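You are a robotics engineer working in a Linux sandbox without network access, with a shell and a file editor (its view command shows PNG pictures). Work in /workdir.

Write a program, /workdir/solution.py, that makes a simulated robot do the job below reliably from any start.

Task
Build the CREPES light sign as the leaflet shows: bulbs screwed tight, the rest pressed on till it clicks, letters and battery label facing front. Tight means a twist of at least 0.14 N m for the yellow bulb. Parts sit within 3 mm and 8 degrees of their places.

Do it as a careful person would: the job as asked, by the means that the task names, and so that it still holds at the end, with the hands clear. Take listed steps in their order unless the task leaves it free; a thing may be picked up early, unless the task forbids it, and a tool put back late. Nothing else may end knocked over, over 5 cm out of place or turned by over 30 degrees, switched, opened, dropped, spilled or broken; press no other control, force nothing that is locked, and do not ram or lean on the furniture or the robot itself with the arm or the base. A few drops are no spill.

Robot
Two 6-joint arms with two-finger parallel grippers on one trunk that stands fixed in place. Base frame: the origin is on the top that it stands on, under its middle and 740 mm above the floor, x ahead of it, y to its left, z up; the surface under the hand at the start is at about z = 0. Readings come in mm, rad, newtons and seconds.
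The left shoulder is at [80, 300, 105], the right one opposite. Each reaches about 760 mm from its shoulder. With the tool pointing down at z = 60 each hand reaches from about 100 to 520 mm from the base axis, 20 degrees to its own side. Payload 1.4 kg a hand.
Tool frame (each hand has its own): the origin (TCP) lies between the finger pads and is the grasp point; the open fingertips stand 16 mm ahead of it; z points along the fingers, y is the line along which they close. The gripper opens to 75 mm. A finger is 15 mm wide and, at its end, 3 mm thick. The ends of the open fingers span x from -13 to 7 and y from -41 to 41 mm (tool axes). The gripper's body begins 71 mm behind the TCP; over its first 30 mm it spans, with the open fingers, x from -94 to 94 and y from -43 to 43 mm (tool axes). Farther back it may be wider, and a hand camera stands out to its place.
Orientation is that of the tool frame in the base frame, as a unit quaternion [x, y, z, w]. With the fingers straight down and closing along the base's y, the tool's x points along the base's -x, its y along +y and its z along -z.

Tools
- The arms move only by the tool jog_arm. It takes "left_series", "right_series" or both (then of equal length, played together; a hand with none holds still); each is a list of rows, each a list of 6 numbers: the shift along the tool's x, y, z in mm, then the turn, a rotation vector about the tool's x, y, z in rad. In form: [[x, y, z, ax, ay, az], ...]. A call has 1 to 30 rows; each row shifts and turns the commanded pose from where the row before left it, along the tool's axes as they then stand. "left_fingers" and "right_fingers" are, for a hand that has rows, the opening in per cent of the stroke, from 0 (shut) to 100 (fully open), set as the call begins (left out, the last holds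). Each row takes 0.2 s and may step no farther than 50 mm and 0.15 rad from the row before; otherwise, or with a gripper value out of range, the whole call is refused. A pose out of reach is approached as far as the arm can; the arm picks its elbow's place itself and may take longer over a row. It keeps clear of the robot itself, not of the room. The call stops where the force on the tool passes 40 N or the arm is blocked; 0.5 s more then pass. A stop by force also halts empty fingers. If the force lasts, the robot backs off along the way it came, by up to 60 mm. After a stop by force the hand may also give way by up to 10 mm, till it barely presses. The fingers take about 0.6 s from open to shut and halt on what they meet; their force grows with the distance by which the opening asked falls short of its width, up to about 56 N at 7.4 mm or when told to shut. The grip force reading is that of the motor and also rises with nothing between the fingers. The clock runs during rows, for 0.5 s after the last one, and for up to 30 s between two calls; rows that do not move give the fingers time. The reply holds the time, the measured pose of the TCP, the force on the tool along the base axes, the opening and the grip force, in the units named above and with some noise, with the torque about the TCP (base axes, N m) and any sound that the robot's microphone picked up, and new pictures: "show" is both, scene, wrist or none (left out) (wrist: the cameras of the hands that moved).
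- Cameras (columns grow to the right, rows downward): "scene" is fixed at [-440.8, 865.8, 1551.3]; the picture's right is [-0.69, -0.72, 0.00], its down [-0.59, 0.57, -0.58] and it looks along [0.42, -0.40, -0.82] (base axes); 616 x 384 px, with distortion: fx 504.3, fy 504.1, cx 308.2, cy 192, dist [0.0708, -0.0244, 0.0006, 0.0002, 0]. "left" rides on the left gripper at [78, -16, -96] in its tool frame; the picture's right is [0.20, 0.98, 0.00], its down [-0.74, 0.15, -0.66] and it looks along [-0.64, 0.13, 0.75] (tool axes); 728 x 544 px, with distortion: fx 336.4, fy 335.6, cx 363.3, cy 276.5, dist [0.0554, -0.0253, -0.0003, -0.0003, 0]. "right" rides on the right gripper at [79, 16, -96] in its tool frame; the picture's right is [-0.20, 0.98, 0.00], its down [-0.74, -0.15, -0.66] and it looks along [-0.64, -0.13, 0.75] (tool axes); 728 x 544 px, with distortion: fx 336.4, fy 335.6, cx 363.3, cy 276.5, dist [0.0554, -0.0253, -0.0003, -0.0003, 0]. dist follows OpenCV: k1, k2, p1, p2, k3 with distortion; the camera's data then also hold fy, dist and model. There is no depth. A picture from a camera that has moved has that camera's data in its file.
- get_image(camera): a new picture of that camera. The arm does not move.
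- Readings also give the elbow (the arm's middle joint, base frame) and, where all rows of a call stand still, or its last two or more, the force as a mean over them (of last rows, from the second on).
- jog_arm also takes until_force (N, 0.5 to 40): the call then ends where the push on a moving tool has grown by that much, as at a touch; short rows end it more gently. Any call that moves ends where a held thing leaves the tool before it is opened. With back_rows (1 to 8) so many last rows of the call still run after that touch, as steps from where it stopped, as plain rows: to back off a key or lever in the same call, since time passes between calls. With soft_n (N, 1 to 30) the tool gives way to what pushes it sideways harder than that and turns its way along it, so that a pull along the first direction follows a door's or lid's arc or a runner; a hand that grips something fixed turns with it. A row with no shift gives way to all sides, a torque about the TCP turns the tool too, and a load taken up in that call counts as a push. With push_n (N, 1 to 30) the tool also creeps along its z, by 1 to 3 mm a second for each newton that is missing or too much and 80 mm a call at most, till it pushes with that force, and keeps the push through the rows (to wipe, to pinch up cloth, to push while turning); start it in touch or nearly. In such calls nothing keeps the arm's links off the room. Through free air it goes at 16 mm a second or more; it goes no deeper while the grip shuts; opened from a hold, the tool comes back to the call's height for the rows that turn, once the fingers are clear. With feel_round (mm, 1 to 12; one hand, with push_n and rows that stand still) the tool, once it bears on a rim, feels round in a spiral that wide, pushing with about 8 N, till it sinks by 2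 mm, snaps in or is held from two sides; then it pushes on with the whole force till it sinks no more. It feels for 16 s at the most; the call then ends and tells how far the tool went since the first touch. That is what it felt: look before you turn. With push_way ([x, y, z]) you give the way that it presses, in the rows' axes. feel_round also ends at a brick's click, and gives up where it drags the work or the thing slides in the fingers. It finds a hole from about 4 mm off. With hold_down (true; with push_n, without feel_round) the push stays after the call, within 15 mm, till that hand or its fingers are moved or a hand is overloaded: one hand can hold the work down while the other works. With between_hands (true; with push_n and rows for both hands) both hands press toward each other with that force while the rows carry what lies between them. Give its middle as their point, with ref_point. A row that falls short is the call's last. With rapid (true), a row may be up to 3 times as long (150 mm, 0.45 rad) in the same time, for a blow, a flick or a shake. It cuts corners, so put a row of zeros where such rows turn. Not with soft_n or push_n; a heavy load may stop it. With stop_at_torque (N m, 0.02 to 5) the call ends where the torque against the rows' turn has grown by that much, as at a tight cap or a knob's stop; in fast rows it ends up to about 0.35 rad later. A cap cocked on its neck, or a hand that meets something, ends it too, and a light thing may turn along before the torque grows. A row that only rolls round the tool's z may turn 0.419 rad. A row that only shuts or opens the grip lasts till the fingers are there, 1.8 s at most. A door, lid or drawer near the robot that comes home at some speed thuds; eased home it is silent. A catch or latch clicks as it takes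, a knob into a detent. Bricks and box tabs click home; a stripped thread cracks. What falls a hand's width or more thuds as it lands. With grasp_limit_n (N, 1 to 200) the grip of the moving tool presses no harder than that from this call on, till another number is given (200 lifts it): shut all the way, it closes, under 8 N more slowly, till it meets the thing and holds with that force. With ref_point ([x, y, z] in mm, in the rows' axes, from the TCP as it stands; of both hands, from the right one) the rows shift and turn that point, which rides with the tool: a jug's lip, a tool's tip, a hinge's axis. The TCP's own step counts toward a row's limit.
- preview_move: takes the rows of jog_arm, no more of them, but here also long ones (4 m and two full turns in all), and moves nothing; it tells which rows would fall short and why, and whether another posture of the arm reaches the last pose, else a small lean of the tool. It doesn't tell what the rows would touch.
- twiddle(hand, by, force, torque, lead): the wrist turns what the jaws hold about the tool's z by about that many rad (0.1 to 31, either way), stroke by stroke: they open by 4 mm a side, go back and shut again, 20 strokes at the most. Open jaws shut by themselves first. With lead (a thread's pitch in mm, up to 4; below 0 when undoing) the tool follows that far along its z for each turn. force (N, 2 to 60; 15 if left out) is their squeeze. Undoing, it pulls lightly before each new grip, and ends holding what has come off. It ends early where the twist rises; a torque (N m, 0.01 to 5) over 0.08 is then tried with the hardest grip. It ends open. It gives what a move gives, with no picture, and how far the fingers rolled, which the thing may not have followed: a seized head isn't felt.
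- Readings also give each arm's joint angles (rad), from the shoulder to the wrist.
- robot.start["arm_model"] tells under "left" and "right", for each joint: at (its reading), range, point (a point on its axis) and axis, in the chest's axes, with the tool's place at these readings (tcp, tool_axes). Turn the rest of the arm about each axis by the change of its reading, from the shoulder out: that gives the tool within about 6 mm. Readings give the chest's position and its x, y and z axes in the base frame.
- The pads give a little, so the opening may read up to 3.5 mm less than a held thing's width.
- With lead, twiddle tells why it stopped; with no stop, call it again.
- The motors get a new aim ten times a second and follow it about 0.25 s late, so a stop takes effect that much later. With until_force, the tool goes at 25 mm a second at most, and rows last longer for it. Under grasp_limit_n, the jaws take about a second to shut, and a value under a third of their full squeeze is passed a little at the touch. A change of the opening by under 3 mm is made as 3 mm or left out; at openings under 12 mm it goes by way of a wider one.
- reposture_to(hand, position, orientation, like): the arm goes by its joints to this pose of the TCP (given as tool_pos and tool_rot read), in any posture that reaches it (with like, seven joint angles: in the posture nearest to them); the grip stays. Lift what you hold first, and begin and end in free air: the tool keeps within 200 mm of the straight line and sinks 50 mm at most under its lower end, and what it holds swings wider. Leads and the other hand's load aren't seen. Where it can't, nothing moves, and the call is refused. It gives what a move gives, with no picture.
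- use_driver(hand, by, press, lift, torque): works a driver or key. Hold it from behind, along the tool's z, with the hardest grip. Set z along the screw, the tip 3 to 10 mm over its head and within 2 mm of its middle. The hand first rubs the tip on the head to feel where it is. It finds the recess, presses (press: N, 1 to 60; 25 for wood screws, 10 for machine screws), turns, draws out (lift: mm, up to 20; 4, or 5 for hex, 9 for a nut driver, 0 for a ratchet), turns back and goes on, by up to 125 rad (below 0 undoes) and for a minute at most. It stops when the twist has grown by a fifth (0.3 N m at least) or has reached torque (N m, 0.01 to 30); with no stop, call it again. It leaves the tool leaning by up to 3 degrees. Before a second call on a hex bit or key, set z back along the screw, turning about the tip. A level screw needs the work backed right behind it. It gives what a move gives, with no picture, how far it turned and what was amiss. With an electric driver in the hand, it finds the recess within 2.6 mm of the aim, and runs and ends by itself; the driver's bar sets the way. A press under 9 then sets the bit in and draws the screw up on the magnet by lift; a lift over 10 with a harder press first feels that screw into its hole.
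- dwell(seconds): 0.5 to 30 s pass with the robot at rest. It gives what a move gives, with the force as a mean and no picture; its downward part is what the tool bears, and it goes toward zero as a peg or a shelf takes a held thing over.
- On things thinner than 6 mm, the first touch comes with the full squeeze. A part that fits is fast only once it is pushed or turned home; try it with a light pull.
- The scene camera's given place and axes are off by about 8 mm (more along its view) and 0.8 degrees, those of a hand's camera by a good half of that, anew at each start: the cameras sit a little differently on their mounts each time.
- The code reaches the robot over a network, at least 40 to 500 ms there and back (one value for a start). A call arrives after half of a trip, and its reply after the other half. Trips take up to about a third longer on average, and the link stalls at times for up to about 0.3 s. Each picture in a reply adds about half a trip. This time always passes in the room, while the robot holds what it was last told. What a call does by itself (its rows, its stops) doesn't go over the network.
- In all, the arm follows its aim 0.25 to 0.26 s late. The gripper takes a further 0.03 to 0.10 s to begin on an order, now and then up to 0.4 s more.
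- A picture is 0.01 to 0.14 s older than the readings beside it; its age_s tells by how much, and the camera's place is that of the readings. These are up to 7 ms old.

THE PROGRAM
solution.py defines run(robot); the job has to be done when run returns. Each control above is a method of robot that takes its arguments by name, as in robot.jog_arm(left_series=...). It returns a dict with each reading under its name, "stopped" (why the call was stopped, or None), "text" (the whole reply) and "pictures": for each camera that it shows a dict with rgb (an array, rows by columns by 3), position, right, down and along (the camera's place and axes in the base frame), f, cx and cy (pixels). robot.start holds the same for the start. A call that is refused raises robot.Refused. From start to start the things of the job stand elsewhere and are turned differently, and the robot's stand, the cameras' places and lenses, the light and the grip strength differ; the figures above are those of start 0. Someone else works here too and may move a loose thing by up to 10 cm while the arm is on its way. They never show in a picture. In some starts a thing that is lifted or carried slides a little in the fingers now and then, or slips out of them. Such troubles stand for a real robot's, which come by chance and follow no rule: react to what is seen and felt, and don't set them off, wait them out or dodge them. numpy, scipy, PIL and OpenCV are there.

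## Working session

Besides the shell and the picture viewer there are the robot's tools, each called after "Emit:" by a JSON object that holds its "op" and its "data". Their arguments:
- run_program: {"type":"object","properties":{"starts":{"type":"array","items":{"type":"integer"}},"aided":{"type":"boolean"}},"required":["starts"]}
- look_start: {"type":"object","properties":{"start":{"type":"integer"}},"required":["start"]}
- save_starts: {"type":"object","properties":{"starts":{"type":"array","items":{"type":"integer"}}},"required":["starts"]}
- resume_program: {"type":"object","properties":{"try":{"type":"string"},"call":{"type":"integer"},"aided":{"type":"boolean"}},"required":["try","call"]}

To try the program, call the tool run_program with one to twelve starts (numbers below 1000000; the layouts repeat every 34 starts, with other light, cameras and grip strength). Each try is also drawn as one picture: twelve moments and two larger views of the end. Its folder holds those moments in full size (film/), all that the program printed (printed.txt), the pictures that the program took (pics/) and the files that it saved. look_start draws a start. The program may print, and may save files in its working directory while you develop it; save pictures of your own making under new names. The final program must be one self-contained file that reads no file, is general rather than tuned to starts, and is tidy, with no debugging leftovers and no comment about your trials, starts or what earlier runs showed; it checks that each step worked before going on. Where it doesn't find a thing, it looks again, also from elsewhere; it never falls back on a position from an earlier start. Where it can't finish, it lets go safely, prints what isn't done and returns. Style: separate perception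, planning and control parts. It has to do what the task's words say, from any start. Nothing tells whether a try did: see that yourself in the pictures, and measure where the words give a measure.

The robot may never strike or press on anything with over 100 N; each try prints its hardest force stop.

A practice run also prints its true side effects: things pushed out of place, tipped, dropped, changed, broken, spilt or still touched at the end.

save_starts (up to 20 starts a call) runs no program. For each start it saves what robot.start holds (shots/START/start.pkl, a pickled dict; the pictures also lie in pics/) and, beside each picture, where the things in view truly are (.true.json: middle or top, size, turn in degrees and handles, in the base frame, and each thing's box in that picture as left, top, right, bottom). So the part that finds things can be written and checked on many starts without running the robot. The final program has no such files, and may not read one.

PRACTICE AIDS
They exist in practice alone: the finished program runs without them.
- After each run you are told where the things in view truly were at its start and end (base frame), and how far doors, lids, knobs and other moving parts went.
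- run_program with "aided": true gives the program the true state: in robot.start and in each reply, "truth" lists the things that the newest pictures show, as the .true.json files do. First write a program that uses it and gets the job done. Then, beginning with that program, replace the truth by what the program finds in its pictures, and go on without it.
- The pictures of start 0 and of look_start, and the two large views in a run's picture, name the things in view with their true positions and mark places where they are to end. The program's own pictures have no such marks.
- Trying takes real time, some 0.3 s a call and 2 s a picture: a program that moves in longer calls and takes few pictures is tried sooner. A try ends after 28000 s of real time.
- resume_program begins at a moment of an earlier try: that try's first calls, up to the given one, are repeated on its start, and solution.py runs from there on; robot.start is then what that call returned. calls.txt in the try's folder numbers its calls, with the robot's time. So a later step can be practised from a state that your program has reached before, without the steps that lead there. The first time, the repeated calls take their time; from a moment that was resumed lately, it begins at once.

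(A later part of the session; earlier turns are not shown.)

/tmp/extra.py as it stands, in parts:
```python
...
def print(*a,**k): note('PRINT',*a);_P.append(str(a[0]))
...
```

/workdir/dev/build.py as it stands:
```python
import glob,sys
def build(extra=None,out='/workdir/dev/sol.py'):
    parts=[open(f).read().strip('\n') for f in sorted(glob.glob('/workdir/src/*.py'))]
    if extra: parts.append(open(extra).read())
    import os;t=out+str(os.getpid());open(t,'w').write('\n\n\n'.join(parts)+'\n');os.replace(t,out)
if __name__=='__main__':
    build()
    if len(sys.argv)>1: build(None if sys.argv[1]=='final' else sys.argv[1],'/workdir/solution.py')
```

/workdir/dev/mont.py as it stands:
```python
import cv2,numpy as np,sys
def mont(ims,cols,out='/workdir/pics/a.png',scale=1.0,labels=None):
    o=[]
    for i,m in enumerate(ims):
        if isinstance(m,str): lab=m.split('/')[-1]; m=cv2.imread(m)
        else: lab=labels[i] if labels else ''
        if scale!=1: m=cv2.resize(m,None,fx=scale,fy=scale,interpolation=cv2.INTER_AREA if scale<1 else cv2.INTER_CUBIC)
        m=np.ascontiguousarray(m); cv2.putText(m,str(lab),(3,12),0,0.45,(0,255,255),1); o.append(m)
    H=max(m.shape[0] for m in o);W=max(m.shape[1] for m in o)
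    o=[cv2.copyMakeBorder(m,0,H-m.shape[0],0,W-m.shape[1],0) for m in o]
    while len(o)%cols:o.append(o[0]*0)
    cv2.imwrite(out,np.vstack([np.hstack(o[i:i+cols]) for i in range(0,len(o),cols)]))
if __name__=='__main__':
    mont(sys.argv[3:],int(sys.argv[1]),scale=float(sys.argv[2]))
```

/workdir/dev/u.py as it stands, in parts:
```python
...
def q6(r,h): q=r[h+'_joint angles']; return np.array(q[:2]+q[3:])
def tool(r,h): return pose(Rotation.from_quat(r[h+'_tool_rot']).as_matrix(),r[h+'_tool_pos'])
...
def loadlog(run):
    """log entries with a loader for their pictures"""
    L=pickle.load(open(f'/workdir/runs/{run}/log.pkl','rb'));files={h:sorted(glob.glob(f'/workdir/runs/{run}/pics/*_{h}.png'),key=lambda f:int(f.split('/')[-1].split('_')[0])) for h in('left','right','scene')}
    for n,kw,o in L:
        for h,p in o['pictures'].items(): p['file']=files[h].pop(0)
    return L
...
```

```bash
cd /workdir && cat src/70*.py src/82*.py
```

```text
# ----------------------------------------------------------------------------------------------
# Control: the arms
# ----------------------------------------------------------------------------------------------

MOST_ROWS = 30
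SWIFT, FAST, STEADY, SLOW = (90.0, 0.28), (46.0, 0.14), (22.0, 0.07), (8.0, 0.03)
# How far a joint's aim runs ahead before it follows (rad), and how hard it then presses (N m per rad).
SLACK, STIFFNESS = np.radians([0.1, 0.4, 0.4, 0.3, 0.4, 0.2]), np.array([330.0, 330.0, 330.0, 13.0, 13.0, 13.0])


class Setback(Exception):
    """A step did not go as planned; the caller looks again and plans anew."""


def paced(poses, pace, gentle_ends=False):
    """Row ends along a stack of poses (the first left out), at most a pace (mm, rad) apart."""
    steps = to_step(inverse(poses[:-1]) @ poses[1:])
    lengths = np.maximum(np.linalg.norm(steps[:, :3], axis=1) / pace[0], np.linalg.norm(steps[:, 3:], axis=1) / pace[1])
    marks = np.concatenate([[0.0], np.cumsum(lengths + 1e-9)])
    sizes = np.ones(int(np.ceil(marks[-1])))
    if gentle_ends:
        sizes = np.concatenate([[0.4], sizes, [0.4]])
    ends = []
    for mark in np.cumsum(sizes) / sizes.sum() * marks[-1]:
        k = min(np.searchsorted(marks, mark), len(poses) - 1) - 1
        ends.append(blend(poses[k], poses[k + 1], (mark - marks[k]) / (marks[k + 1] - marks[k])))
    return ends


class Arm:
    """One arm: its readings, its true pose, and moves given as true poses."""

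    def __init__(self, rig, hand):
        self.rig, self.hand, self.calibration = rig, hand, rig.calibration
        self.shape = HandShape(hand)
        self.aim = self.reading
        self.mount, self.mount_support = None, 0.0

    def value(self, name):
        return self.rig.reply[f"{self.hand}_{name}"]

    @property
    def reading(self):
        return pose(Rotation.from_quat(self.value("tool_rot")).as_matrix(), self.value("tool_pos"))

    @property
    def joints(self):
        return arm_joints(self.hand, self.reading)

    @property
    def tool(self):
        return self.calibration.true_tool(self.hand, self.joints)

    @property
    def gap(self):
        return self.value("finger_gap")

    def joints_for(self, tool):
        return self.calibration.read_joints(self.hand, tool)

    def as_read(self, tool):
        return arm_pose(self.hand, self.joints_for(tool))

    def bearing(self, tool, point, force):
        """What to add to the joints' aim so that the tool, held up at a pose, exerts a force at a point."""
        _, points, axes = arm_chain(self.hand, self.joints_for(tool))
        return 1e-3 * np.sum(np.cross(point - points, force) * axes, -1) / STIFFNESS

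    def astray(self, end):
        """Whether the tool is farther from a row end than the joints' slack explains."""
        distance, angle = apart(self.reading, end)
        return distance > 9.0 or angle > 0.06

    @property
    def strained(self):
        """Whether the force on the tool is more than the joints' friction explains."""
        return norm(self.value("wrist_force")) > 12.0

    def line(self, start, end, pace):
        """Row ends for a straight move between true poses."""
        return paced(np.array([self.as_read(start), self.as_read(end)]), pace)

    def way(self, joints, pace=FAST):
        """Row ends for a route given in joint angles."""
        return paced(arm_pose(self.hand, joints), pace, gentle_ends=True)

    def rows(self, ends, longest):
        """The rows that lead from the present aim through these poses."""
        rows = []
        for start, end in zip([self.aim] + ends, ends):
            stops = [start] + paced(np.array([start, end]), longest)
            rows += [to_step(inverse(a) @ b).round(5).tolist() for a, b in zip(stops, stops[1:])]
        return rows

    def jog(self, ends, gap=None, look=False, **options):
        """Runs through row ends (as read), kept within the joints' ranges; returns why it was stopped, or None."""
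        ends = list(arm_pose(self.hand, np.clip(arm_joints(self.hand, np.array(ends)), *JOINT_RANGE)))
        rows = self.rows(ends, (147.0, 0.44) if options.get("rapid") else (49.0, 0.148))
        if gap is not None:
            options[f"{self.hand}_fingers"] = float(np.clip(100 * gap / STROKE, 0, 100))
        for chunk in np.array_split(np.arange(len(rows)), -(-len(rows) // MOST_ROWS)):
            if look and chunk[-1] == len(rows) - 1:
                options["show"] = "wrist"
            reply = self.rig.call("jog_arm", **{f"{self.hand}_series": [rows[k] for k in chunk]}, **options)
            halted = reply["stopped"] or next((key for key in reply if "out of reach" in key), None)
            if halted:
                self.aim = self.reading
                return reply["stopped"] or (halted if self.astray(ends[-1]) else None)
        self.aim = ends[-1]
        return None

    def resume(self):
        """Takes the aim back to where the tool is, after it has not got to a row end."""
        if self.strained:
            self.jog([self.reading])
        self.aim = self.reading

    def grip(self, gap, **options):
        return self.jog([self.aim], gap, **options)

    def correct(self, tool, pace=SLOW, look=False):
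        """Moves the aim by as much as the tool is off a true pose."""
        ends = paced(np.array([self.aim, self.aim @ inverse(self.reading) @ self.as_read(tool)]), pace)
        return self.jog(ends + ends[-1:] * look, look=look)


class Descent:
    """Comes down to tool poses the same way each time, so that the joints' slack repeats and can be allowed for."""

    def __init__(self, arm, tool):
        back = arm.joints_for(shift(0, 0, 7.0) @ tool) - arm.joints_for(tool)
        self.arm, self.back = arm, np.copysign(np.maximum(np.abs(back), 2.4 * SLACK), back)
        self.lag, self.hovers = -np.copysign(SLACK, back), 0

    def aim_for(self, tool, extra=0.0):
        return arm_pose(self.arm.hand, self.arm.joints_for(tool) + self.lag + extra)

    def hover(self, tool, look=True):
        """Goes to a pose in free air and notes how far the joints stay behind; returns what stopped it, or None."""
        over, end = self.aim_for(tool, self.back), self.aim_for(tool)
        ends = paced(np.array([self.arm.aim, over]), (12.0, 0.04)) + [over] + paced(np.array([over, end]), (4.0, 0.03))
        stopped = self.arm.jog(ends + [end], look=look)
        if not stopped and self.arm.astray(end):
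            self.arm.resume()
            return "something is in the way"
        self.hovers += 1
        self.lag += (arm_joints(self.arm.hand, self.arm.aim) - self.arm.joints - self.lag) * (0.8 if self.hovers == 1 else 0.55)
        return stopped

    def sink(self, tool):
        return self.arm.jog(paced(np.array([self.arm.aim, self.aim_for(tool)]), (4.0, 0.03)))

    def bear(self, tool, point, force):
        """Aims so that the tool, held up at a pose, presses straight down at a point with that force."""
        start, end = self.arm.aim, self.aim_for(tool, self.arm.bearing(tool, point, -force * UP))
        return self.arm.jog([blend(start, end, share) for share in (0.3, 0.6, 0.8, 1.0, 1.0)])


class Rig:
    """The robot: its two arms, its last reply and what is known of its errors."""

    def __init__(self, robot):
        self.robot, self.reply, self.heard = robot, robot.start, ""
        self.calibration = Calibration()
        self.arms = {hand: Arm(self, hand) for hand in HANDS}

    def call(self, name, **arguments):
        try:
            self.reply = getattr(self.robot, name)(**arguments)
        except self.robot.Refused as refusal:
            raise Setback(f"a move was refused: {refusal}") from None
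        self.heard += str(self.reply.get("heard") or "")
        return self.reply

    @property
    def clicked(self):
        return "snap" in self.heard or "click" in self.heard

    def links(self, seeing):
        """Sets of points whose hulls hold the robot's post and arms, but for one arm's wrist and hand."""
        cube = np.array(list(product((-1.0, 1.0), repeat=3)))
        chains = [(np.array([[0.0, 0.0, 20.0], [-220.0, 0.0, 600.0]]), 32.0)]
        for hand, arm in self.arms.items():
            tool, points, _ = arm_chain(hand, self.calibration.true_joints(hand, arm.joints))
            chain = np.vstack([points[0] * [1, 1, 0.3], points[1:5], carry(tool, [-40.0, 0.0, -30.0])])
            chains.append((chain[:4] if arm is seeing else chain, 42.0))
        for chain, radius in chains:
            for start, end in zip(chain, chain[1:]):
                yield (np.linspace(start, end, 8)[:, None] + radius * cube).reshape(-1, 3)

    def shot(self, hand, wait=False):
        """A hand's picture: that of the last reply if it has one, else (or after a wait) a new one."""
        if wait or hand not in (self.reply.get("pictures") or {}):
            self.arms[hand].jog([self.arms[hand].aim] * (6 if wait else 1), look=True)
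        return self.reply["pictures"][hand]
# ----------------------------------------------------------------------------------------------
# Control: pressing parts home
# ----------------------------------------------------------------------------------------------

PUSHES = (18.0, 26.0, 33.0)
# Where to try a part that does not go in, in mm along and across the camera's line of sight.
NUDGES = ((0.0, 0.0), (1.6, 0.0), (-1.6, 0.0), (0.0, 1.6), (0.0, -1.6), (3.2, 0.0), (-3.2, 0.0))


class BaseAstray(Setback):
    """The sign's base is not where it was."""


class Fitter:
    """Lines a held part up with its seat on the base, lowers it and presses it till it clicks."""

    def __init__(self, mover):
        self.mover, self.rig, self.eyes, self.room = mover, mover.rig, mover.eyes, mover.room

    def sight_base(self, picture, seat):
        """A picture and its fit of the base; while that is not as expected, the arm may be swaying and looks again."""
        hold, known, last = self.mover.hold, self.rig.calibration.base @ seat.frame, None
        others = [(thing.kind.model, thing.pose) for thing in self.room.things if thing.seat]
        others += [(hold.thing.kind.model, hold.pose)] if hold else []
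        for looks_left in (3, 2, 1, 0):
            fit = self.eyes.measure_base(picture, others)
            seen = picture.camera @ fit.seen_from @ seat.frame
            steady = apart(known, seen)[0] < 4.0 or last is not None and apart(last, seen)[0] < 1.0
            if fit.shown <= 40 or fit.support > 0.45 and steady or not looks_left:
                return picture, fit
            picture, last = self.eyes.picture(picture.arm, wait=True), seen

    def locate(self, picture, seat):
        """A picture and a seat's pose as it shows it; if it shows too little of the base, as it is known."""
        calibration = self.rig.calibration
        picture, fit = self.sight_base(picture, seat)
        if fit.support < 0.3 and fit.shown > 40:
            raise BaseAstray("the base is not where it was")
        distance, angle = apart(calibration.base @ seat.frame, picture.camera @ fit.seen_from @ seat.frame)
        if fit.support < 0.45 or fit.count < 25 or angle > 0.06:
            return picture, calibration.base @ seat.frame
        if distance > 8.0:
            calibration.release_base()
        self.eyes.learn(picture, fit)
        self.room.follow_base()
        return picture, picture.camera @ fit.seen_from @ seat.frame

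    def goal(self, seat):
        """Looks at the held part and its seat; returns the pose that the part is to have there."""
        hold = self.mover.hold
        picture = self.eyes.picture(hold.arm)
        self.mover.regard(picture)
        _, goal = self.locate(picture, seat)
        if hold.thing.kind.round:
            goal = goal @ pose(turn(2, heading(inverse(goal) @ hold.pose)))
        reach, tool = self.mover.reach(hold.arm, hold.thing), hold.tool_for(goal)
        if reach.room(tool) < -0.04 or reach.clearance(tool, hold.grip.width) < -5.0:
            raise Setback(f"the {hold.thing.kind.name} has slid too far in the fingers")
        return goal

    def approach(self, seat, target, lift):
        """Carries the held part to its seat, with a halt to look on the way down; returns its pose there."""
        self.mover.carry_over(target, lift, seat.lead + 11.0, 32.0)
        goal = self.goal(seat)
        self.mover.carry_over(goal, 0.0, seat.lead + 11.0)
        return goal

    def align(self, seat, descent, goal):
        """Brings the held part just over its seat by eye; returns the pose that it is to have there."""
        hold = self.mover.hold
        for count in range(6):
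            self.mover.checked(descent.hover(hold.tool_for(shift(0, 0, seat.lead + 4.0) @ goal)))
            goal = self.goal(seat)
            error, leeway = to_step(inverse(goal) @ hold.pose), 1.0 + 0.3 * count
            if np.hypot(*error[:2]) < 0.6 * leeway and norm(error[3:]) < 0.016 * leeway:
                return goal
        raise Setback(f"the {hold.thing.kind.name} could not be lined up")

    def entries(self, seat, goal, depth, within):
        """Lowers the held part till it is that near its goal, trying round it; yields the descent each time it is."""
        hold = self.mover.hold
        descent = Descent(hold.arm, hold.tool_for(goal))
        for along, across in NUDGES:
            goal = self.align(seat, descent, goal)
            sight = unit((goal - hold.arm.tool @ hold.arm.mount)[:3, 3] * [1, 1, 0])
            nudged = shift(*along * sight + across * np.cross(UP, sight)) @ goal
            if along or across:
                self.mover.checked(descent.hover(hold.tool_for(shift(0, 0, seat.lead + 4.0) @ nudged), look=False))
            self.mover.checked(descent.sink(hold.tool_for(shift(0, 0, -depth) @ nudged)))
            if (hold.pose - goal)[2, 3] < within and norm((hold.pose - nudged)[:2, 3]) < 6.0:
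                yield descent, goal
            self.mover.checked(descent.sink(hold.tool_for(shift(0, 0, seat.lead + 8.0) @ nudged)))

    def press_home(self, seat, goal):
        """Presses the held part, which hangs over its seat, till it clicks, and lets go of it."""
        hold, self.rig.heard = self.mover.hold, ""
        for descent, goal in self.entries(seat, goal, 0.0, 0.55 * seat.lead):
            tool = shift(0, 0, (goal - hold.pose)[2, 3]) @ hold.arm.tool
            for force in PUSHES:
                if self.rig.clicked or descent.bear(tool, (tool @ hold.in_tool)[:3, 3], force):
                    break
            descent.bear(tool, goal[:3, 3], 0.0)
            if self.rig.clicked:
                hold.thing.seated = True
                self.mover.let_go(goal, opening_for(hold.grip.width, True), seat)
                return
            self.mover.checked()
        raise Setback(f"the {hold.thing.kind.name} did not click home")
```

```bash
cd /workdir && cat src/60*.py && cat dev/w.py && cat dev/rp.py && cat dev/mk.sh
```

```text
# ----------------------------------------------------------------------------------------------
# Planning: free space and the ways through it
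# ----------------------------------------------------------------------------------------------

MAP_CELL, MAP_CORNER, MAP_SHAPE = 2.5, np.array([-200.0, -800.0]), (480, 640)
LEAST_ROOM, LEAST_CLEARANCE, BACK_OFF = 0.03, 2.5, 42.0


def map_cells(points):
    cells = ((points[..., :2] - MAP_CORNER) / MAP_CELL).astype(np.int32)
    return cells[..., 0].clip(0, MAP_SHAPE[0] - 1), cells[..., 1].clip(0, MAP_SHAPE[1] - 1)


def stamp_column(heights, x, y, radius, top):
    mark = np.zeros(MAP_SHAPE, np.uint8)
    row, col = map_cells(np.array([x, y]))
    cv2.circle(mark, (int(col), int(row)), int(radius / MAP_CELL), 1, -1)
    np.maximum(heights, mark * np.int16(top), out=heights)


def stamp_points(heights, points):
    np.maximum.at(heights, map_cells(points), points[:, 2].astype(np.int16) + 1)


class Terrain:
    """The heights of all that stands on the table, widened in steps to tell how clear a point is."""

    STEPS = np.array([0, 1, 2, 3, 5, 7, 10])

    def __init__(self, heights):
        self.heights = np.stack([cv2.dilate(heights, disc(step)) for step in self.STEPS], -1)
        self.heights[self.heights == 0] = -100

    def clearances(self, points, margins=0.0):
        """How clear (mm, up to 25) each point is; the table top counts three times as far."""
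        over = points[..., 2:].astype(np.float32) - self.heights[map_cells(points)]
        beside = np.minimum(over, (self.STEPS * MAP_CELL).astype(np.float32)).max(-1)
        return np.minimum(beside - margins, 3 * (points[..., 2] - margins))

    def clearance(self, points):
        return self.clearances(points).min(-1)


class Reach:
    """What one arm can do in a given terrain; joints are readings, poses are true, and limits hold for both."""

    def __init__(self, shape, calibration, terrain):
        self.hand, self.shape, self.calibration, self.terrain = shape.hand, shape, calibration, terrain
        error = calibration.error(self.hand, calibration.USUAL_POSTURE)
        self.low, self.high = JOINT_LOW - np.minimum(error, 0.0), JOINT_HIGH - np.maximum(error, 0.0)

    def joints(self, tools):
        return self.calibration.read_joints(self.hand, tools)

    def room(self, tools):
        """How far (rad) the arm stays from its joints' limits, or as much from the robot's body."""
        joints = self.joints(tools)
        return np.minimum(joint_room(joints, self.low, self.high), LEAST_ROOM + body_gap(self.hand, joints) / 300.0)

    def clearances(self, tools, gaps, load=None):
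        """Of each point of the hand, of the arm, and of what the hand holds (load, in the tool frame)."""
        parts = [self.terrain.clearances(carry(tools, self.shape.opened(gaps)), self.shape.margins),
                 self.terrain.clearances(self.shape.arm(arm_joints(self.hand, tools)))]
        if load is not None:
            points = carry(tools, load)
            parts.append(np.minimum(self.terrain.clearances(points), points[..., 2] - 3.0))
        return np.concatenate(parts, -1)

    def clearance(self, tools, gaps, load=None):
        return self.clearances(tools, gaps, load).min(-1)

    def eased(self, tool):
        """The pose, leant outward about the TCP as far as the wrist and the elbow need it."""
        for _ in range(12):
            joints = self.joints(tool)
            excess = max(joints[3] - self.high[3] + 0.02, 0.15 * (self.low[2] - joints[2]))
            if excess <= 0:
                break
            axis = arm_chain(self.hand, joints)[2][3]
            tool = pose(Rotation.from_rotvec(-axis * (0.5 * excess + 0.004)).as_matrix() @ tool[:3, :3], tool[:3, 3])
        return tool

    def lifting_room(self, tools, lift):
        """The room at poses and that much higher; none where the fingers would not point down."""
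        room = np.full(tools.shape[:-2], -1.0)
        likely = (tools[..., 2, 2] < -0.25) & (norm(tools[..., :2, 3] - ARM_FOOT[:2] * [1, SIDE[self.hand]], axis=-1) < 770)
        likely[likely] = joint_room(arm_joints(self.hand, tools[likely])) > -0.15
        lifted = tools[likely]
        lifted[:, 2, 3] += np.broadcast_to(lift, likely.shape)[likely]
        room[likely] = np.minimum(self.room(tools[likely]), self.room(lifted))
        return room

    def entry_clearance(self, tools, gaps):
        """The clearance of the hand as it comes to poses along its own axis."""
        clear = np.min([self.clearance(tools @ shift(0, 0, -back), gaps) for back in (0, 20, BACK_OFF)], 0)
        behind = self.joints(tools @ shift(0, 0, -BACK_OFF))
        within = ((behind > self.low) & (behind < self.high))[..., [0, 4, 5]].all(-1)
        return np.where(within & (body_gap(self.hand, behind) > 0), clear, -1.0)

    def raised(self, joints, rise, draw_in=0.0):
        tool = arm_pose(self.hand, joints)
        inward = unit((ARM_FOOT * [1, SIDE[self.hand], 1] - tool[:3, 3]) * [1, 1, 0])
        moved = arm_joints(self.hand, shift(*(rise * UP + draw_in * inward)) @ tool)
        moved[[0, 4, 5]] = joints[[0, 4, 5]]
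        moved[1:4] += max(self.low[2] + 0.1 - moved[2], 0.0) * np.array([-0.5, 1.0, -0.5])
        return np.clip(moved, self.low + 0.02, self.high - 0.02)

    def ways(self, start, end):
        """The corners of ways from start to end that are worth trying, the plainest first."""
        yield [start, end]
        heights = [arm_pose(self.hand, joints)[2, 3] for joints in (start, end)]
        for draw_in, rise in product((0.0, 90.0), (0.0, 35.0, 70.0, 110.0, 160.0, 230.0)):
            yield [start, *(self.raised(joints, max(heights) + rise - height, draw_in)
                            for joints, height in zip((start, end), heights)), end]
        random = np.random.default_rng(0)
        for _ in range(150):
            first, last = (self.raised(joints, random.uniform(10, 160), random.uniform(-40, 80)) for joints in (start, end))
            middle = first + (last - first) * random.uniform(0, 1, 6).round(1)
            yield [start, first, self.raised(middle, random.uniform(0, 160), random.uniform(-40, 160)), last, end]

    def leeway(self, path, gap, load):
        """By how much a path is clearer than is wanted, and than is needed; near its ends less is asked."""
        tools = self.calibration.true_tool(self.hand, path)
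        clear = np.c_[self.clearances(tools, gap, load), body_gap(self.hand, path)]
        gone = np.concatenate([[0.0], np.cumsum(norm(np.diff(tools[:, :3, 3], axis=0), axis=1))])
        wanted, needed = np.full(len(path), 15.0), np.full(len(path), LEAST_CLEARANCE)
        for ahead, away in ((slice(None), gone), (slice(None, None, -1), gone[-1] - gone[::-1])):
            rows = clear[ahead]
            rows -= np.minimum(rows[0], 0.0) * (np.logical_and.accumulate(rows < LEAST_CLEARANCE) & (away < 120.0)[:, None])
        for end, away in ((clear[0].min(), gone), (clear[-1].min(), gone[-1] - gone)):
            wanted, needed = np.minimum(wanted, end - 2.0 + 0.12 * away), np.minimum(needed, end - 2.0 + 0.03 * away)
        return np.min(clear.min(1) - wanted), np.min(clear.min(1) - needed)

    def route(self, start, end, gap, load=None):
        """Joint angles, closely spaced, along a free way from start to end; None if none is found."""
        best, best_spare = None, -np.inf
        for count, corners in enumerate(self.ways(start, end)):
            path = np.vstack([start] + [np.linspace(a, b, 2 + int(np.abs(b - a).max() / 0.025))[1:]
                                        for a, b in zip(corners, corners[1:])])
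            spare, least = self.leeway(path, gap, load)
            if spare > best_spare and least >= 0:
                best, best_spare = path, spare
            if best_spare >= -0.15 * max(count - 12, 0):
                break
        return best
import sys,time,traceback,pickle,re,os,builtins
np.set_printoptions(precision=1,suppress=True,linewidth=200)
_D=np.array([1,1,1,57.3,57.3,57.3]);_N=[];_S={'i':0,'t':0}
def note(*a): _N.append('%d %.0fs '%(_S['i'],_S['t'])+' '.join('%.2f'%x if isinstance(x,float) else str(x) for x in a))
_P=[];CAP=2300
class Cap(BaseException): pass
def print(*a,**k): note('PRINT',*a);_P.append(str(a[0]))
class Rec:
    def __init__(s,robot): s.r=robot;s.start=robot.start;s.Refused=robot.Refused;s.log=[('start',{},s.slim(robot.start))]
    def slim(s,o): return {**o,'pictures':{h:{k:v for k,v in p.items() if k!='rgb'} for h,p in (o.get('pictures') or {}).items()}}
    def __getattr__(s,name):
        def f(**kw):
            if _S['t']>CAP or len(_P)>24: raise Cap
            o=getattr(s.r,name)(**kw);s.log.append((name,kw,s.slim(o)));_S.update(i=len(s.log)-1,t=o.get('time',0))
            extra=[l for l in o['text'].split('\n') if not re.match(r'(time|left_|right_|chest|\w+ joints allow|stops so far|truth)',l)]
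            if extra: note('  REPLY',' | '.join(extra)[:260])
            return o
        return f
def hook(cls,name,after,before=None):
    old=getattr(cls,name)
    def new(self,*a,**k):
        b=before(self,*a,**k) if before else None
        r=old(self,*a,**k)
        try: after(self,r,b,*a,**k)
        except Exception as x: note('hook',name,repr(x))
        return r
    setattr(cls,name,new)
def tru(rig,name,p):
    w={'bulb':'yellow'}.get(name,name if len(name)>1 else 'letter '+name.lower());T=[t for t in rig.reply.get('truth',[]) if w in t['name']]
    if not T: return ''
    t=min(T,key=lambda t:norm(np.array(t['centre'])-p));return 'TRUE %s yaw %s tilt %s'%(t['centre'],t['yaw'],t['tilt'])
hook(Scout,'look',lambda s,r,b,w,*a:note('look',w.distance,*[(p.arm.hand,p.camera[:3,3].round().tolist()) for p in r]))
hook(Eyes,'search_base',lambda s,f,b,p,*a:f and note('  base',p.arm.hand,f.support,f.count))
hook(Scout,'_study',lambda s,r,b,*a,**k:note('things',*['%s(%d,%d)%.1f%s'%(t.kind.name[:3],*t.middle[:2],t.credit,'' if nearest_rest(t.kind,t.pose)[0] is t.kind.rests[0] else '*') for t in s.room.things if t not in b]),lambda s,*a,**k:list(s.room.things))
hook(Strategist,'to_seat',lambda s,r,b,th,seat:note('PLAN',seat.name,r[0].middle.round(),*['%s/%d>%s%s'%(c.hand[0],57.3*np.arccos(-c.grip.tool[2,2].clip(-1,1)),c.target[:3,3].round(),'u' if c.target[2,2]>.9 else 'l') for c in r[1]],'cpu %.1f'%(time.process_time()-b)),lambda *a:time.process_time())
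hook(Strategist,'aside',lambda s,c,b,t,p:note('ASIDE',t.kind.name,t.middle.round(),c and '%s>%s'%(c.hand[0],c.target[:3,3].round())))
hook(Strategist,'drag',lambda s,d,b,t,*a:note('DRAG',t.kind.name,t.middle.round(),*a,d and '%s %s %d'%(d.hand,d.pull.round(),57.3*np.arccos(-d.tool[2,2])),'cpu %.1f'%(time.process_time()-b)),lambda *a:time.process_time())
hook(Eyes,'find_nearby',lambda s,r,b,p,k,g,*a:note('  sight',k.name,r[0].support,r[0].count,to_step(inverse(g)@p.camera@r[0].seen_from)*_D))
hook(Eyes,'find_held',lambda s,r,b,p,k,g,*a:note('  held','SLID' if r[1] else '',to_step(r[0]@inverse(g))*_D,'gap',p.gap,len(_S['fits']),*['%.2f/%d'%(f.support,f.count) for F in [_S.pop('fits')] for f in (F[0],max(F[-4:],key=lambda f:f.support))]))
hook(Eyes,'measure_held',lambda s,r,b,*a:_S.setdefault('fits',[]).append(r))
hook(Eyes,'read_label',lambda s,r,b,p,f:note('  label',None if r is None else (r[2,2].round(),(r[:3,1]@f[:3,1]).round())))
hook(Mover,'take',lambda s,r,b,t,tr:note('  took',s.hold.arm.gap,to_step(s.hold.in_tool@tr.grip.tool)*_D,'F',s.hold.arm.value('wrist_force')))
hook(Mover,'put_down',lambda s,r,b,t:note('  put'))
hook(Mover,'drag',lambda s,r,b,t,d:note('  dragged to',t.middle.round()))
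hook(Rig,'shot',lambda s,r,b,h,w=False:w and note('  WAIT','%.2f/%d'%(_S['m'].support,_S['m'].count)))
def _loc(s,r,b,p,seat):
    h=s.mover.hold;r=r[1]
    e=to_step(inverse(r@pose(turn(2,heading(inverse(r)@h.pose)*h.thing.kind.round)))@h.pose)*_D if h else ''
    note('  seat',e,'%.2f/%d'%(_S['m'].support,_S['m'].count),'moved',(inverse(b)@r)[:3,3],tru(s.rig,h.thing.kind.name,r[:3,3]) if h else '')
hook(Eyes,'measure',lambda s,r,*a,**k:_S.update(m=r));hook(Eyes,'measure_base',lambda s,r,*a,**k:_S.update(m=r));hook(Fitter,'locate',_loc,lambda s,p,seat:s.rig.calibration.base@seat.frame)
hook(Fitter,'align',lambda s,r,*a:_S.update(goal=r,mover=s.mover))
hook(Calibration,'release_base',lambda *a:note('BASE RELEASED'))
def _err(): h=_S['mover'].hold;return to_step(inverse(_S['goal'])@h.pose)*_D,h.arm.value('wrist_force')
hook(Descent,'sink',lambda s,r,b,t:note('  sink',*_err()))
hook(Descent,'bear',lambda s,r,b,t,p,f:note('  bear',f,*_err()))
hook(Screwer,'inspect',lambda s,r,b,a,t:note('  bulb left',r[1],'%.2f/%d'%(_S['m'].support,_S['m'].count),tru(s.rig,'bulb',t.middle)))
hook(Screwer,'turn',lambda s,r,b,a,st,p,sq,tw,**k:note('  turn',sq,len(st),'%.0f deg'%(57.3*r[0]),r[1],_S.get('tq')))
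def _jog(s,r,b,ends,gap=None,look=False,**o):
    if 'stop_at_torque' in o: _S['tq']='tq %s F %s gf %s'%(s.value('torque'),s.value('wrist_force'),s.value('finger_force'))
    elif norm(s.value('wrist_force'))>14 and not sys._getframe(2).f_code.co_name=='bear': note('  FORCE',s.value('wrist_force'),sys._getframe(2).f_code.co_name)
hook(Arm,'jog',_jog);hook(Arm,'resume',lambda *a:note('  RESUME'))
hook(Job,'fill',lambda s,r,b,seat:note('DONE' if seat not in s.open_seats() else 'FAILED',seat.name))
_run=run
def run(robot):
    robot=Rec(robot);t0=time.time();note(os.getcwd())
    try:
        if 'variant' in globals(): variant(robot)
        _run(robot)
    except Cap: note('CAP');_P.append('CAP')
    except Exception: note(traceback.format_exc());builtins.print(traceback.format_exc()[-500:])
    finally:
        note('real',time.time()-t0,'cpu',time.process_time());builtins.print(_N[-1],len(_P),'prints, last:',_P[-1:])
        if type(robot.r).__name__!="Replay": pickle.dump(robot.log,open('log.pkl','wb'));open('notes.txt','w').write('\n'.join(_N)+'\n')
"""replay(run, stop): runs the program offline on a logged try; own=True uses the try's own solution.py. Returns (namespace, job)."""
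from u import *
class Halt(BaseException): pass
class Replay:
    class Refused(Exception): pass
    def __init__(s,run,stop): s.L=loadlog(run);s.i=0;s.stop=stop;s.start=s.full(s.L[0][2]);s.warned=False
    def full(s,o): return {**o,'pictures':{h:withrgb(p) for h,p in o['pictures'].items()}}
    def jog_arm(s,**kw):
        s.i+=1
        if s.i>=min(len(s.L),s.stop+1): raise Halt
        old=s.L[s.i][1]
        if not s.warned and (set(old)!=set(kw) or any(np.shape(old[k])!=np.shape(kw[k]) for k in kw)): print('diverged at',s.i);s.warned=True
        return s.full(s.L[s.i][2])
def replay(run,stop,own=True,patch=None):
    code=open(f'/workdir/runs/{run}/solution.py').read() if own else open('/workdir/dev/sol.py').read()+open('/workdir/dev/w.py').read()
    import types;m=types.ModuleType('m');sys.modules['m']=m;ns=m.__dict__;exec(compile(code,'replayed','exec'),ns);jobs=[]
    ns['hook'](ns['Job'],'__init__',lambda s,*a:jobs.append(s))
    if patch: patch(m)
    try: ns['run'](Replay(run,stop))
    except Halt: pass
    return m,jobs[0]
#!/bin/bash
cd /workdir; cat dev/w.py $1 > /tmp/extra.py; python3 dev/build.py /tmp/extra.py; python3 -c "compile(open('solution.py').read(),'s','exec')"
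```

```bash
cd /workdir && cat dev/nt.sh; dev/nt.sh 016_39 228 252 "head pan" | cut -c1-220; echo; dev/nt.sh 016_65 243 258 "head pan" | cut -c1-220; echo;  dev/nt.sh 016_66 296 312 "head pan" | cut -c1-220
```

```text
#!/bin/bash
# nt.sh run a b [exclude-regex]
awk -v a=$2 -v b=$3 '$1>=a && $1<=b' /workdir/runs/${1/_/_start}/notes.txt | sed 's/  */ /g; s/; the commanded.*//; s/(the readings.*//' | grep -vE "${4:-things ?$}" | cut -c1-150
228 695s look 210.00 ('left', [155.0, 100.0, 133.0])
228 695s sight battery 0.90 154 [ 0.3 6.4 2.6 0.4 -0.9 -4. ]
228 695s label (np.float64(-1.0), np.float64(1.0))
228 695s PLAN battery [185. -85. 38.] r/125>[ 230. -184. 15.]l r/55>[200. -40. 1.]u r/0>[ 352. -202. 30.]u cpu 25.7
230 731s sight battery 0.97 85 [ 2.1 -7.4 1.1 0.1 -0.2 0.7]
234 737s took 40.30 [-0.4 -0. 0.3 -0. -0.1 -0. ] F [-0.6, -0.7, 0.3]
235 742s held [-1.2 -0.8 -2.3 0.9 -0.5 0.5] gap 40.00 1 0.88/82 0.88/82
238 746s put
238 746s PLAN battery [ 241. -221. 15.] r/55>[200. -40. 1.]u r/0>[ 352. -202. 30.]u cpu 2.9
239 756s sight battery 0.96 110 [-7.1 -6.3 -5.3 0.1 0.9 -1. ]
240 758s REPLY stopped in row 6 (right hand): the force on the tool passed its limit at 40 N 
242 760s PRINT battery: the battery was not gripped
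242 760s PLAN battery [ 234. -218. 15.] r/60>[200. -40. 1.]u r/0>[ 352. -201. 30.]u cpu 5.1
243 767s sight battery 0.96 44 [ 2. -0.1 2.7 -0. -0.2 -0. ]
245 770s took 39.60 [-0.1 0. -0.1 -0. 0.6 -0. ] F [-0.9, -0.7, -0.7]
247 778s held [ 1.5 0.2 0.8 -0.1 -0.9 -0.1] gap 39.60 1 0.94/77 0.94/77
250 782s put
250 782s PLAN battery [198. -36. 38.] r/0>[ 352. -201. 30.]u cpu 3.0
251 790s sight battery 0.96 120 [-0.5 1.4 1. -0.3 0.8 -0.6]

245 739s put
247 748s look 210.00 ('left', [406.0, 82.0, 116.0])
247 748s sight battery 0.62 107 [ 3. 0.2 2. 0.8 0.7 -5.9]
247 748s label (np.float64(1.0), np.float64(1.0))
247 748s PLAN battery [ 476. -120. 38.] l/40>[300. 180. 1.]u l/16>[473. 41. 30.]u cpu 3.3
248 754s sight battery 0.91 74 [-5.8 4.6 3.1 0.9 -0.5 4.9]
253 760s PRINT battery: the battery was not gripped
253 760s PLAN battery [ 480. -125. 38.] r/32>[280. 140. 1.]u l/16>[473. 41. 30.]u cpu 3.1
255 771s sight battery 0.91 120 [ 0.9 -2.7 -4. -0.1 0.1 -0.1]
258 775s took 39.50 [-0.7 0. -0.9 0. -0. 0. ] F [0.7, 0.7, 2.4]

297 849s took 49.70 [ 0.1 0. -1.3 -0. 0.1 0. ] F [0.7, 0.1, 2.2]
298 854s held [-1.2 -0.2 -0.4 0.1 0.5 -1.6] gap 49.70 1 0.82/217 0.82/217
301 858s put
301 858s PLAN letter 3 (E) [400. 199. 13.] l/55>[400. 200. 0.]u l/7>[284. 76. 62.]u cpu 11.1
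302 871s sight E 0.59 177 [ 1.6 -1.6 -1.6 0.1 0.8 -0.1]
303 873s FORCE [5.3, 4.6, 19.5] take
304 874s FORCE [5.2, 3.4, 19.0] grip
305 875s PRINT letter 3 (E): the E was not gripped
305 875s PLAN letter 3 (E) [397. 198. 13.] l/60>[440. 400. 0.]u l/7>[284. 76. 62.]u cpu 10.3
306 887s sight E 0.58 180 [ 0.1 -1.5 -0.1 0.1 -0.1 -0. ]
308 890s took 44.40 [ 0.1 0. 0.5 -0. 0. -0. ] F [-1.3, -0.6, 0.3]
309 896s held [ 0.5 -0.5 -0.3 -0.2 -0.4 0.1] gap 44.40 11 0.64/146 0.64/148
312 900s put
312 900s PLAN letter 3 (E) [442. 401. 44.] l/7>[284. 76. 62.]u cpu 8.8
```

```bash
cd /workdir && cat src/45*.py; sed -n 1,60p dev/u.py
```

```text
# ----------------------------------------------------------------------------------------------
# Perception: where the tools and cameras truly are
# ----------------------------------------------------------------------------------------------


def gravity_load(hand, joints):
    """A rough figure for the torque (N m) that the arm's own weight puts on each joint."""
    tool, points, axes = arm_chain(hand, joints)
    masses = [((points[..., 1, :] + points[..., 2, :]) / 2, 1.3, 2), ((points[..., 2, :] + points[..., 3, :]) / 2, 1.0, 3),
              (points[..., 3, :], 0.4, 4), (points[..., 4, :], 0.4, 5), (carry(tool, [-44.0, 0.0, -90.0]), 0.8, 6)]
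    return sum(np.sum(np.cross(place[..., None, :] - points, -9.81e-3 * mass * UP) * axes, -1) * (np.arange(6) < borne_by)
               for place, mass, borne_by in masses)


@dataclass
class Sighting:
    """A thing's measured pose from one hand; expected is None for the sign's base."""
    hand: str
    joints: np.ndarray
    from_tool: np.ndarray
    whiten: np.ndarray
    expected: np.ndarray


class Calibration:
    """Each joint's offset, gain and sag, and the place of the sign's base, fitted to all sightings."""

    USUAL_POSTURE = np.array([0.0, 0.5, 1.4, 1.1, np.pi / 2, 0.0])
    DEVIATIONS = np.concatenate([np.tile(np.repeat([0.05, 0.008, 0.003], 6), 2), [500.0, 500.0, 2.0]])

    def __init__(self):
        self.values = np.zeros(len(self.DEVIATIONS))
        self.spread = np.diag(self.DEVIATIONS ** 2)
        self.sightings = []

    @property
    def base(self):
        return on_table(*self.values[-3:])

    def error(self, hand, joints, values=None):
        """What has to be added to joint readings."""
        values = self.values if values is None else values
        offset, gain, sag = np.split(values[..., 18 * HANDS.index(hand):][..., :18], 3, -1)
        return offset + gain * (joints - self.USUAL_POSTURE) + sag * gravity_load(hand, joints)

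    def true_joints(self, hand, joints):
        return joints + self.error(hand, joints)

    def true_tool(self, hand, joints):
        return arm_pose(hand, self.true_joints(hand, joints))

    def read_joints(self, hand, tool):
        """The readings at which the tool truly has these poses."""
        true = arm_joints(hand, tool)
        return true - self.error(hand, true - self.error(hand, true))

    def doubt(self, hand, joints):
        """Covariance of the true tool pose, as a step in its own axes."""
        trials = self.values + np.diag(self.DEVIATIONS) * 1e-3
        moved = arm_pose(hand, joints + self.error(hand, joints, trials))
        jacobian = to_step(inverse(self.true_tool(hand, joints)) @ moved).T / (self.DEVIATIONS * 1e-3)
        return jacobian @ self.spread @ jacobian.T + spread_of(1.5, 0.25)

    def learn(self, hand, joints, mount, fit, expected=None):
        """Takes in a fit of the base, or of a loose thing whose height and tilt are as expected."""
        from_tool = mount @ fit.seen_from
        lever = adjoint(inverse(from_tool))
        spread = np.linalg.inv(fit.information + np.linalg.inv(spread_of(300, 60))) + lever @ spread_of(1.0, 0.2) @ lever.T
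        if expected is not None:
            spread += spread_of([300, 300, 0.5], [0.3, 0.3, 60], axes=expected[:3, :3].T)
        elif not any(sighting.expected is None for sighting in self.sightings):
            first = self.true_tool(hand, joints) @ from_tool
            self.values[-3:] = *first[:2, 3], heading(first)
        self.sightings.append(Sighting(hand, joints, from_tool, np.linalg.inv(np.linalg.cholesky(spread)), expected))
        for _ in range(6):
            if self._improve() < 0.01:
                break

    def release_base(self):
        """The base has been moved: the sightings so far keep its old place, and the next one gives the new."""
        for sighting in self.sightings:
            sighting.expected = self.base if sighting.expected is None else sighting.expected

    def _misses(self, trials):
        """The whitened misses (trial, sighting, 6) for a stack of trial values."""
        base, misses = on_table(*trials[:, -3:].T)[:, None], []
        for hand in HANDS:
            own = [sighting for sighting in self.sightings if sighting.hand == hand]
            if own:
                joints, from_tool, whiten = (np.array([getattr(sighting, name) for sighting in own])
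                                             for name in ("joints", "from_tool", "whiten"))
                expected = np.stack([base[:, 0] if s.expected is None else np.broadcast_to(s.expected, base[:, 0].shape)
                                     for s in own], 1)
                seen = arm_pose(hand, joints + self.error(hand, joints, trials[:, None])) @ from_tool
                misses.append(np.einsum("sij,tsj->tsi", whiten, to_step(inverse(expected) @ seen)))
        return np.concatenate(misses, 1)

    def _improve(self):
        """One robust Gauss-Newton step; returns its size."""
        count = len(self.values)
        misses = self._misses(self.values + np.vstack([np.zeros(count), np.diag(self.DEVIATIONS) * 1e-4]))
        slopes = ((misses[1:] - misses[0]) / 1e-4).reshape(count, -1)
        sizes = np.sum(misses[0] ** 2, 1)
        weights = np.repeat(1 / (1 + sizes / max(16.0, 3 * np.median(sizes))), 6)
        pull = self.values / self.DEVIATIONS * (np.arange(count) < count - 3)
        spread = np.linalg.inv((slopes * weights) @ slopes.T + np.eye(count))
        step = -spread @ (slopes @ (weights * misses[0].ravel()) + pull)
        self.values += step * self.DEVIATIONS
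        self.spread = spread * np.outer(self.DEVIATIONS, self.DEVIATIONS)
        return np.abs(step).max()
import sys,pickle,json,time,glob; sys.path.insert(0,'/workdir/dev')
import build; build.build()
from sol import *
from mont import mont
np.set_printoptions(precision=2,suppress=True,linewidth=170)
def loadpic(path):
    j=json.load(open(path[:-4]+'.json')); j['rgb']=cv2.imread(path)[...,::-1]; return j
def q6(r,h): q=r[h+'_joint angles']; return np.array(q[:2]+q[3:])
def tool(r,h): return pose(Rotation.from_quat(r[h+'_tool_rot']).as_matrix(),r[h+'_tool_pos'])
def shots(log):
    L=pickle.load(open(log,'rb'));last=None
    for n,kw,o in L:
        if 'left_tool_pos' in o: last=o
        for h,p in (o.get('pictures') or {}).items(): yield h,p,last
def draw(pic,items,zoom=1,gamma=0.75,crop=None):
    im=np.uint8(255*(np.clip(pic.rgb[...,::-1],0,255)/255.)**gamma)
    im[pic.hidden>0]=im[pic.hidden>0]*0.8+[0,0,30]
    im=cv2.resize(im,None,fx=zoom,fy=zoom,interpolation=cv2.INTER_CUBIC)
    for k,(m,T) in enumerate(items):
        c=Contour(m,T,pic)
        if not len(c.points): continue
        _,px,n=c.in_picture(T,pic); off,st=c.match(pic,px,n,1.5)
        for p,o,s in zip((px+.5)*zoom-.5,off,st):
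            cv2.circle(im,(int(round(p[0])),int(round(p[1]))),0 if zoom<2 else 1,(0,255,0) if s>0.15 and abs(o)<1.5 else (255,0,255),-1)
    if crop is not None: im=im[max(0,int(crop[1]*zoom)):int(crop[3]*zoom),max(0,int(crop[0]*zoom)):int(crop[2]*zoom)]
    return im
def deg(s): s=np.array(s,float).copy(); s[...,3:]*=57.296; return s
def loadlog(run):
    """log entries with a loader for their pictures"""
    L=pickle.load(open(f'/workdir/runs/{run}/log.pkl','rb'));files={h:sorted(glob.glob(f'/workdir/runs/{run}/pics/*_{h}.png'),key=lambda f:int(f.split('/')[-1].split('_')[0])) for h in('left','right','scene')}
    for n,kw,o in L:
        for h,p in o['pictures'].items(): p['file']=files[h].pop(0)
    return L
def withrgb(p): return {**p,'rgb':cv2.imread(p['file'])[...,::-1]}
def truemap(L,G=np.eye(4)):
    H=np.zeros(MAP_SHAPE,np.int16)
    for t in L:
        if any(w in t['name'] for w in('leaflet','jar','sugar','bulb block')):
            c=t['centre'];T=G@on_table(c[0],c[1],np.radians(t['yaw']));g=np.mgrid[-.5:.5:300j,-.5:.5:150j].reshape(2,-1).T;z=np.ones(len(g))
            if 'jar' in t['name']: z=1.*(np.hypot(*g.T)<.5)
            if 'leaflet' in t['name']: z=np.clip((g[:,1]+.5)*1.8,0.02,1)
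            stamp_points(H,carry(T,np.c_[g,z]*t['size']))
    return H
def mapim(room,H=None,spots=True):
    h=room.heights();im=cv2.applyColorMap(np.uint8(np.clip(h,0,300)*.85),cv2.COLORMAP_TURBO);im[h==0]=255;im[h>=900]=90
    im[(h==0)&(room.unexplained()>0)]=215
    if H is not None: im[cv2.morphologyEx(np.uint8(H>1),cv2.MORPH_GRADIENT,disc(1))>0]=(255,0,255)
    if spots:
        for p,d in room.free_spots(None): r,c=map_cells(p);cv2.circle(im,(int(c),int(r)),3,(0,160,0),-1)
    return np.ascontiguousarray(im[::-1,::-1][30:430,20:620])
```

```bash
cd /workdir/dev && cat tr2.py | head -30; python3 tr2.py 016_start39 "battery" 237-245; python3 tr2.py 016_start65 "battery" 247-256; python3 tr2.py 016_start66 "letter e" 301-308
```

```text
from u import *
L=loadlog(sys.argv[1]);w=sys.argv[2]
for a in sys.argv[3:]:
  for i in range(int(a.split('-')[0]),int(a.split('-')[-1])+1):
    n,kw,o=L[i];h='left' if 'left_series' in kw else 'right'
    print(i,h[0],len(kw[h+'_series']),o[h+'_tool_pos'],o[h+'_finger_gap'],o[h+'_wrist_force'],[ (t['centre'],t['yaw'],t['tilt']) for t in o.get('truth') or [] if w in t['name']],'P'*len(o['pictures']),o.get('heard') or '')
237 r 1 [226.9, -200.6, 17.6] 62.0 [-2.5, 2.1, 4.2] [([239.0, -218.0, 14.0], 15.0, 90)]  
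238 r 2 [224.5, -177.2, 51.5] 62.0 [0.4, -1.1, 0.1] [([239.0, -218.0, 14.0], 15.0, 90)]  
239 r 29 [263.1, -273.4, 60.1] 54.1 [-0.6, -0.2, 1.9] [([239.0, -218.0, 14.0], 15.0, 90)] P 
240 r 6 [249.0, -250.6, 21.3] 54.1 [-0.5, -0.9, 0.8] [([239.0, -218.0, 14.0], 15.0, 90)]  
241 r 1 [249.0, -250.6, 21.3] 54.1 [0.1, -2.1, 1.2] [([239.0, -218.0, 14.0], 15.0, 90)]  
242 r 2 [256.0, -272.6, 54.6] 54.1 [-0.5, 0.6, -0.2] [([239.0, -218.0, 14.0], 15.0, 90)]  
243 r 4 [252.5, -264.9, 59.1] 62.0 [1.5, -1.5, -0.9] [([239.0, -218.0, 14.0], 15.0, 90)] P 
244 r 5 [250.0, -248.4, 21.6] 62.0 [-0.8, -0.8, 0.8] [([239.0, -218.0, 14.0], 15.0, 90)]  
245 r 1 [249.9, -247.2, 21.6] 39.6 [-0.9, -0.7, -0.7] [([239.0, -218.0, 14.0], 15.0, 90)]  
247 l 24 [499.6, 23.2, 92.2] 74.9 [0.1, 0.0, 0.7] [([482.0, -118.0, 38.0], 165.0, 0)] P 
248 l 8 [455.4, -103.2, 90.8] 50.2 [2.3, -2.1, 0.3] [([482.0, -118.0, 38.0], 165.0, 0)] P 
249 l 7 [489.1, -120.1, 71.1] 50.2 [-3.5, 3.5, -0.6] [([482.0, -118.0, 38.0], 165.0, 0)]  
250 l 1 [487.3, -120.0, 68.9] 50.2 [-0.1, 0.3, 1.2] [([482.0, -118.0, 38.0], 165.0, 0)]  
251 l 1 [485.4, -117.2, 61.4] 50.2 [0.8, -1.2, -0.2] [([482.0, -118.0, 38.0], 165.0, 0)]  
252 l 1 [485.5, -117.1, 61.5] 50.2 [1.5, -1.5, -0.3] [([482.0, -118.0, 38.0], 165.0, 0)]  
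253 l 2 [460.0, -111.0, 95.3] 50.2 [2.5, -3.1, 0.7] [([482.0, -118.0, 38.0], 165.0, 0)]  
254 l 18 [268.7, 391.6, 369.8] 50.2 [-1.0, -0.1, 1.0] [([482.0, -118.0, 38.0], 165.0, 0)]  
255 r 15 [474.5, -139.2, 103.7] 61.6 [-2.0, -0.1, -0.3] [([482.0, -118.0, 38.0], 165.0, 0)] P 
256 r 5 [480.7, -114.4, 66.1] 61.6 [-0.3, -0.5, 0.4] [([482.0, -118.0, 38.0], 165.0, 0)]  
301 l 2 [402.6, 176.4, 63.8] 71.7 [2.0, -1.0, -0.5] [([343.0, 357.0, 13.0], 140.0, 94), ([406.0, 201.0, 13.0], 167.0, 94)]  
302 l 7 [428.2, 271.5, 55.8] 66.7 [-0.5, 0.0, 1.1] [([343.0, 357.0, 13.0], 140.0, 94), ([406.0, 201.0, 13.0], 167.0, 94)] P 
303 l 5 [411.6, 245.0, 32.4] 66.5 [5.3, 4.6, 19.5] [([328.0, 342.0, 13.0], 142.0, 94), ([406.0, 201.0, 13.0], 167.0, 94)]  
304 l 1 [411.4, 244.9, 32.3] 66.5 [5.2, 3.4, 19.0] [([327.0, 341.0, 13.0], 142.0, 94), ([406.0, 201.0, 13.0], 167.0, 94)]  
305 l 2 [419.8, 271.1, 64.8] 66.7 [0.0, -0.7, 0.6] [([327.0, 342.0, 13.0], 142.0, 94), ([406.0, 201.0, 13.0], 167.0, 94)]  
306 l 4 [423.4, 266.5, 58.5] 58.7 [0.8, 0.6, -0.1] [([327.0, 342.0, 13.0], 142.0, 94), ([406.0, 201.0, 13.0], 167.0, 94)] P 
307 l 5 [419.1, 243.8, 24.0] 58.7 [0.5, 0.1, 1.1] [([327.0, 342.0, 13.0], 142.0, 94), ([406.0, 201.0, 13.0], 167.0, 94)]  
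308 l 1 [419.1, 243.3, 23.3] 44.4 [-1.3, -0.6, 0.3] [([327.0, 342.0, 13.0], 142.0, 94), ([406.0, 200.0, 13.0], 167.0, 94)]  
```

```bash
cd /workdir/dev && cat sh2.py | head -20; python3 sh2.py 2 0.8 016_66:302 016_66:306 && python3 - <<'E'
from u import *
L=loadlog('016_start66')
for i in (302,303,306,307):
    o=L[i][2];print(i,o['left_tool_pos'],tool(o,'left')[:3,:3].round(2).T.tolist(),q6(o,'left'))
print([(t['name'],t['centre'],t['yaw'],t['size']) for t in L[303][2]['truth']])
E
```

```text
"""sh2.py cols scale run:call ..."""
from u import *
ims=[];C={}
for a in sys.argv[3:]:
    run,i=a.split(':');run=run.replace('_','_start') if 'start' not in run else run
    if run not in C: C[run]={k:p['file'] for k,(n,kw,o) in enumerate(loadlog(run)) for h,p in o['pictures'].items()}
    ims.append(np.uint8(255*(cv2.imread(C[run][int(i)])[:440]/255.)**.8))
mont(ims,int(sys.argv[1]),scale=float(sys.argv[2]),labels=sys.argv[3:])
302 [428.2, 271.5, 55.8] [[-0.13, -0.74, 0.66], [-0.99, 0.16, -0.01], [-0.1, -0.65, -0.75]] [-0.28  0.72  1.43  1.35  0.93  1.01]
303 [411.6, 245.0, 32.4] [[-0.05, -0.74, 0.67], [-0.99, 0.12, 0.06], [-0.13, -0.66, -0.74]] [-0.23  0.68  1.6   1.22  0.91  1.12]
306 [423.4, 266.5, 58.5] [[-0.13, -0.79, 0.6], [-0.99, 0.14, -0.02], [-0.07, -0.6, -0.8]] [-0.26  0.63  1.51  1.27  0.97  1.07]
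307 [419.1, 243.8, 24.0] [[-0.13, -0.79, 0.59], [-0.99, 0.16, -0.01], [-0.08, -0.59, -0.81]] [-0.2   0.64  1.63  1.11  0.98  1.14]
[('sign base', [303.0, 20.0, 37.0], -23.0, [420.0, 150.0, 73.0]), ('yellow bulb', [320.0, -31.0, 63.0], 76.0, [39.0, 39.0, 66.0]), ('yellow bulb', [188.0, 26.0, 63.0], -105.0, [39.0, 39.0, 66.0]), ('yellow bulb', [386.0, -59.0, 63.0], -165.0, [39.0, 39.0, 66.0]), ('yellow bulb', [254.0, -2.0, 63.0], -105.0, [39.0, 39.0, 66.0]), ('dimmer knob', [126.0, 52.0, 44.0], 96.0, [28.0, 28.0, 21.0]), ('battery pack', [451.0, -86.0, 68.0], -23.0, [40.0, 28.0, 75.0]), ('letter c block', [178.0, 122.0, 105.0], -23.0, [50.0, 30.0, 87.0]), ('letter r block', [235.0, 98.0, 106.0], -23.0, [50.0, 30.0, 87.0]), ('letter e block', [328.0, 342.0, 13.0], 142.0, [50.0, 30.0, 87.0]), ('letter p block', [530.0, 399.0, 13.0], -29.0, [50.0, 30.0, 87.0]), ('letter e block', [406.0, 201.0, 13.0], 167.0, [50.0, 30.0, 87.0]), ('letter s block', [314.0, 513.0, 13.0], 93.0, [50.0, 30.0, 87.0]), ('leaflet', [658.0, 84.0, 133.0], -89.0, [420.0, 193.0, 265.0]), ('bulb block', [357.0, -229.0, 11.0], -81.0, [124.0, 124.0, 22.0])]
```

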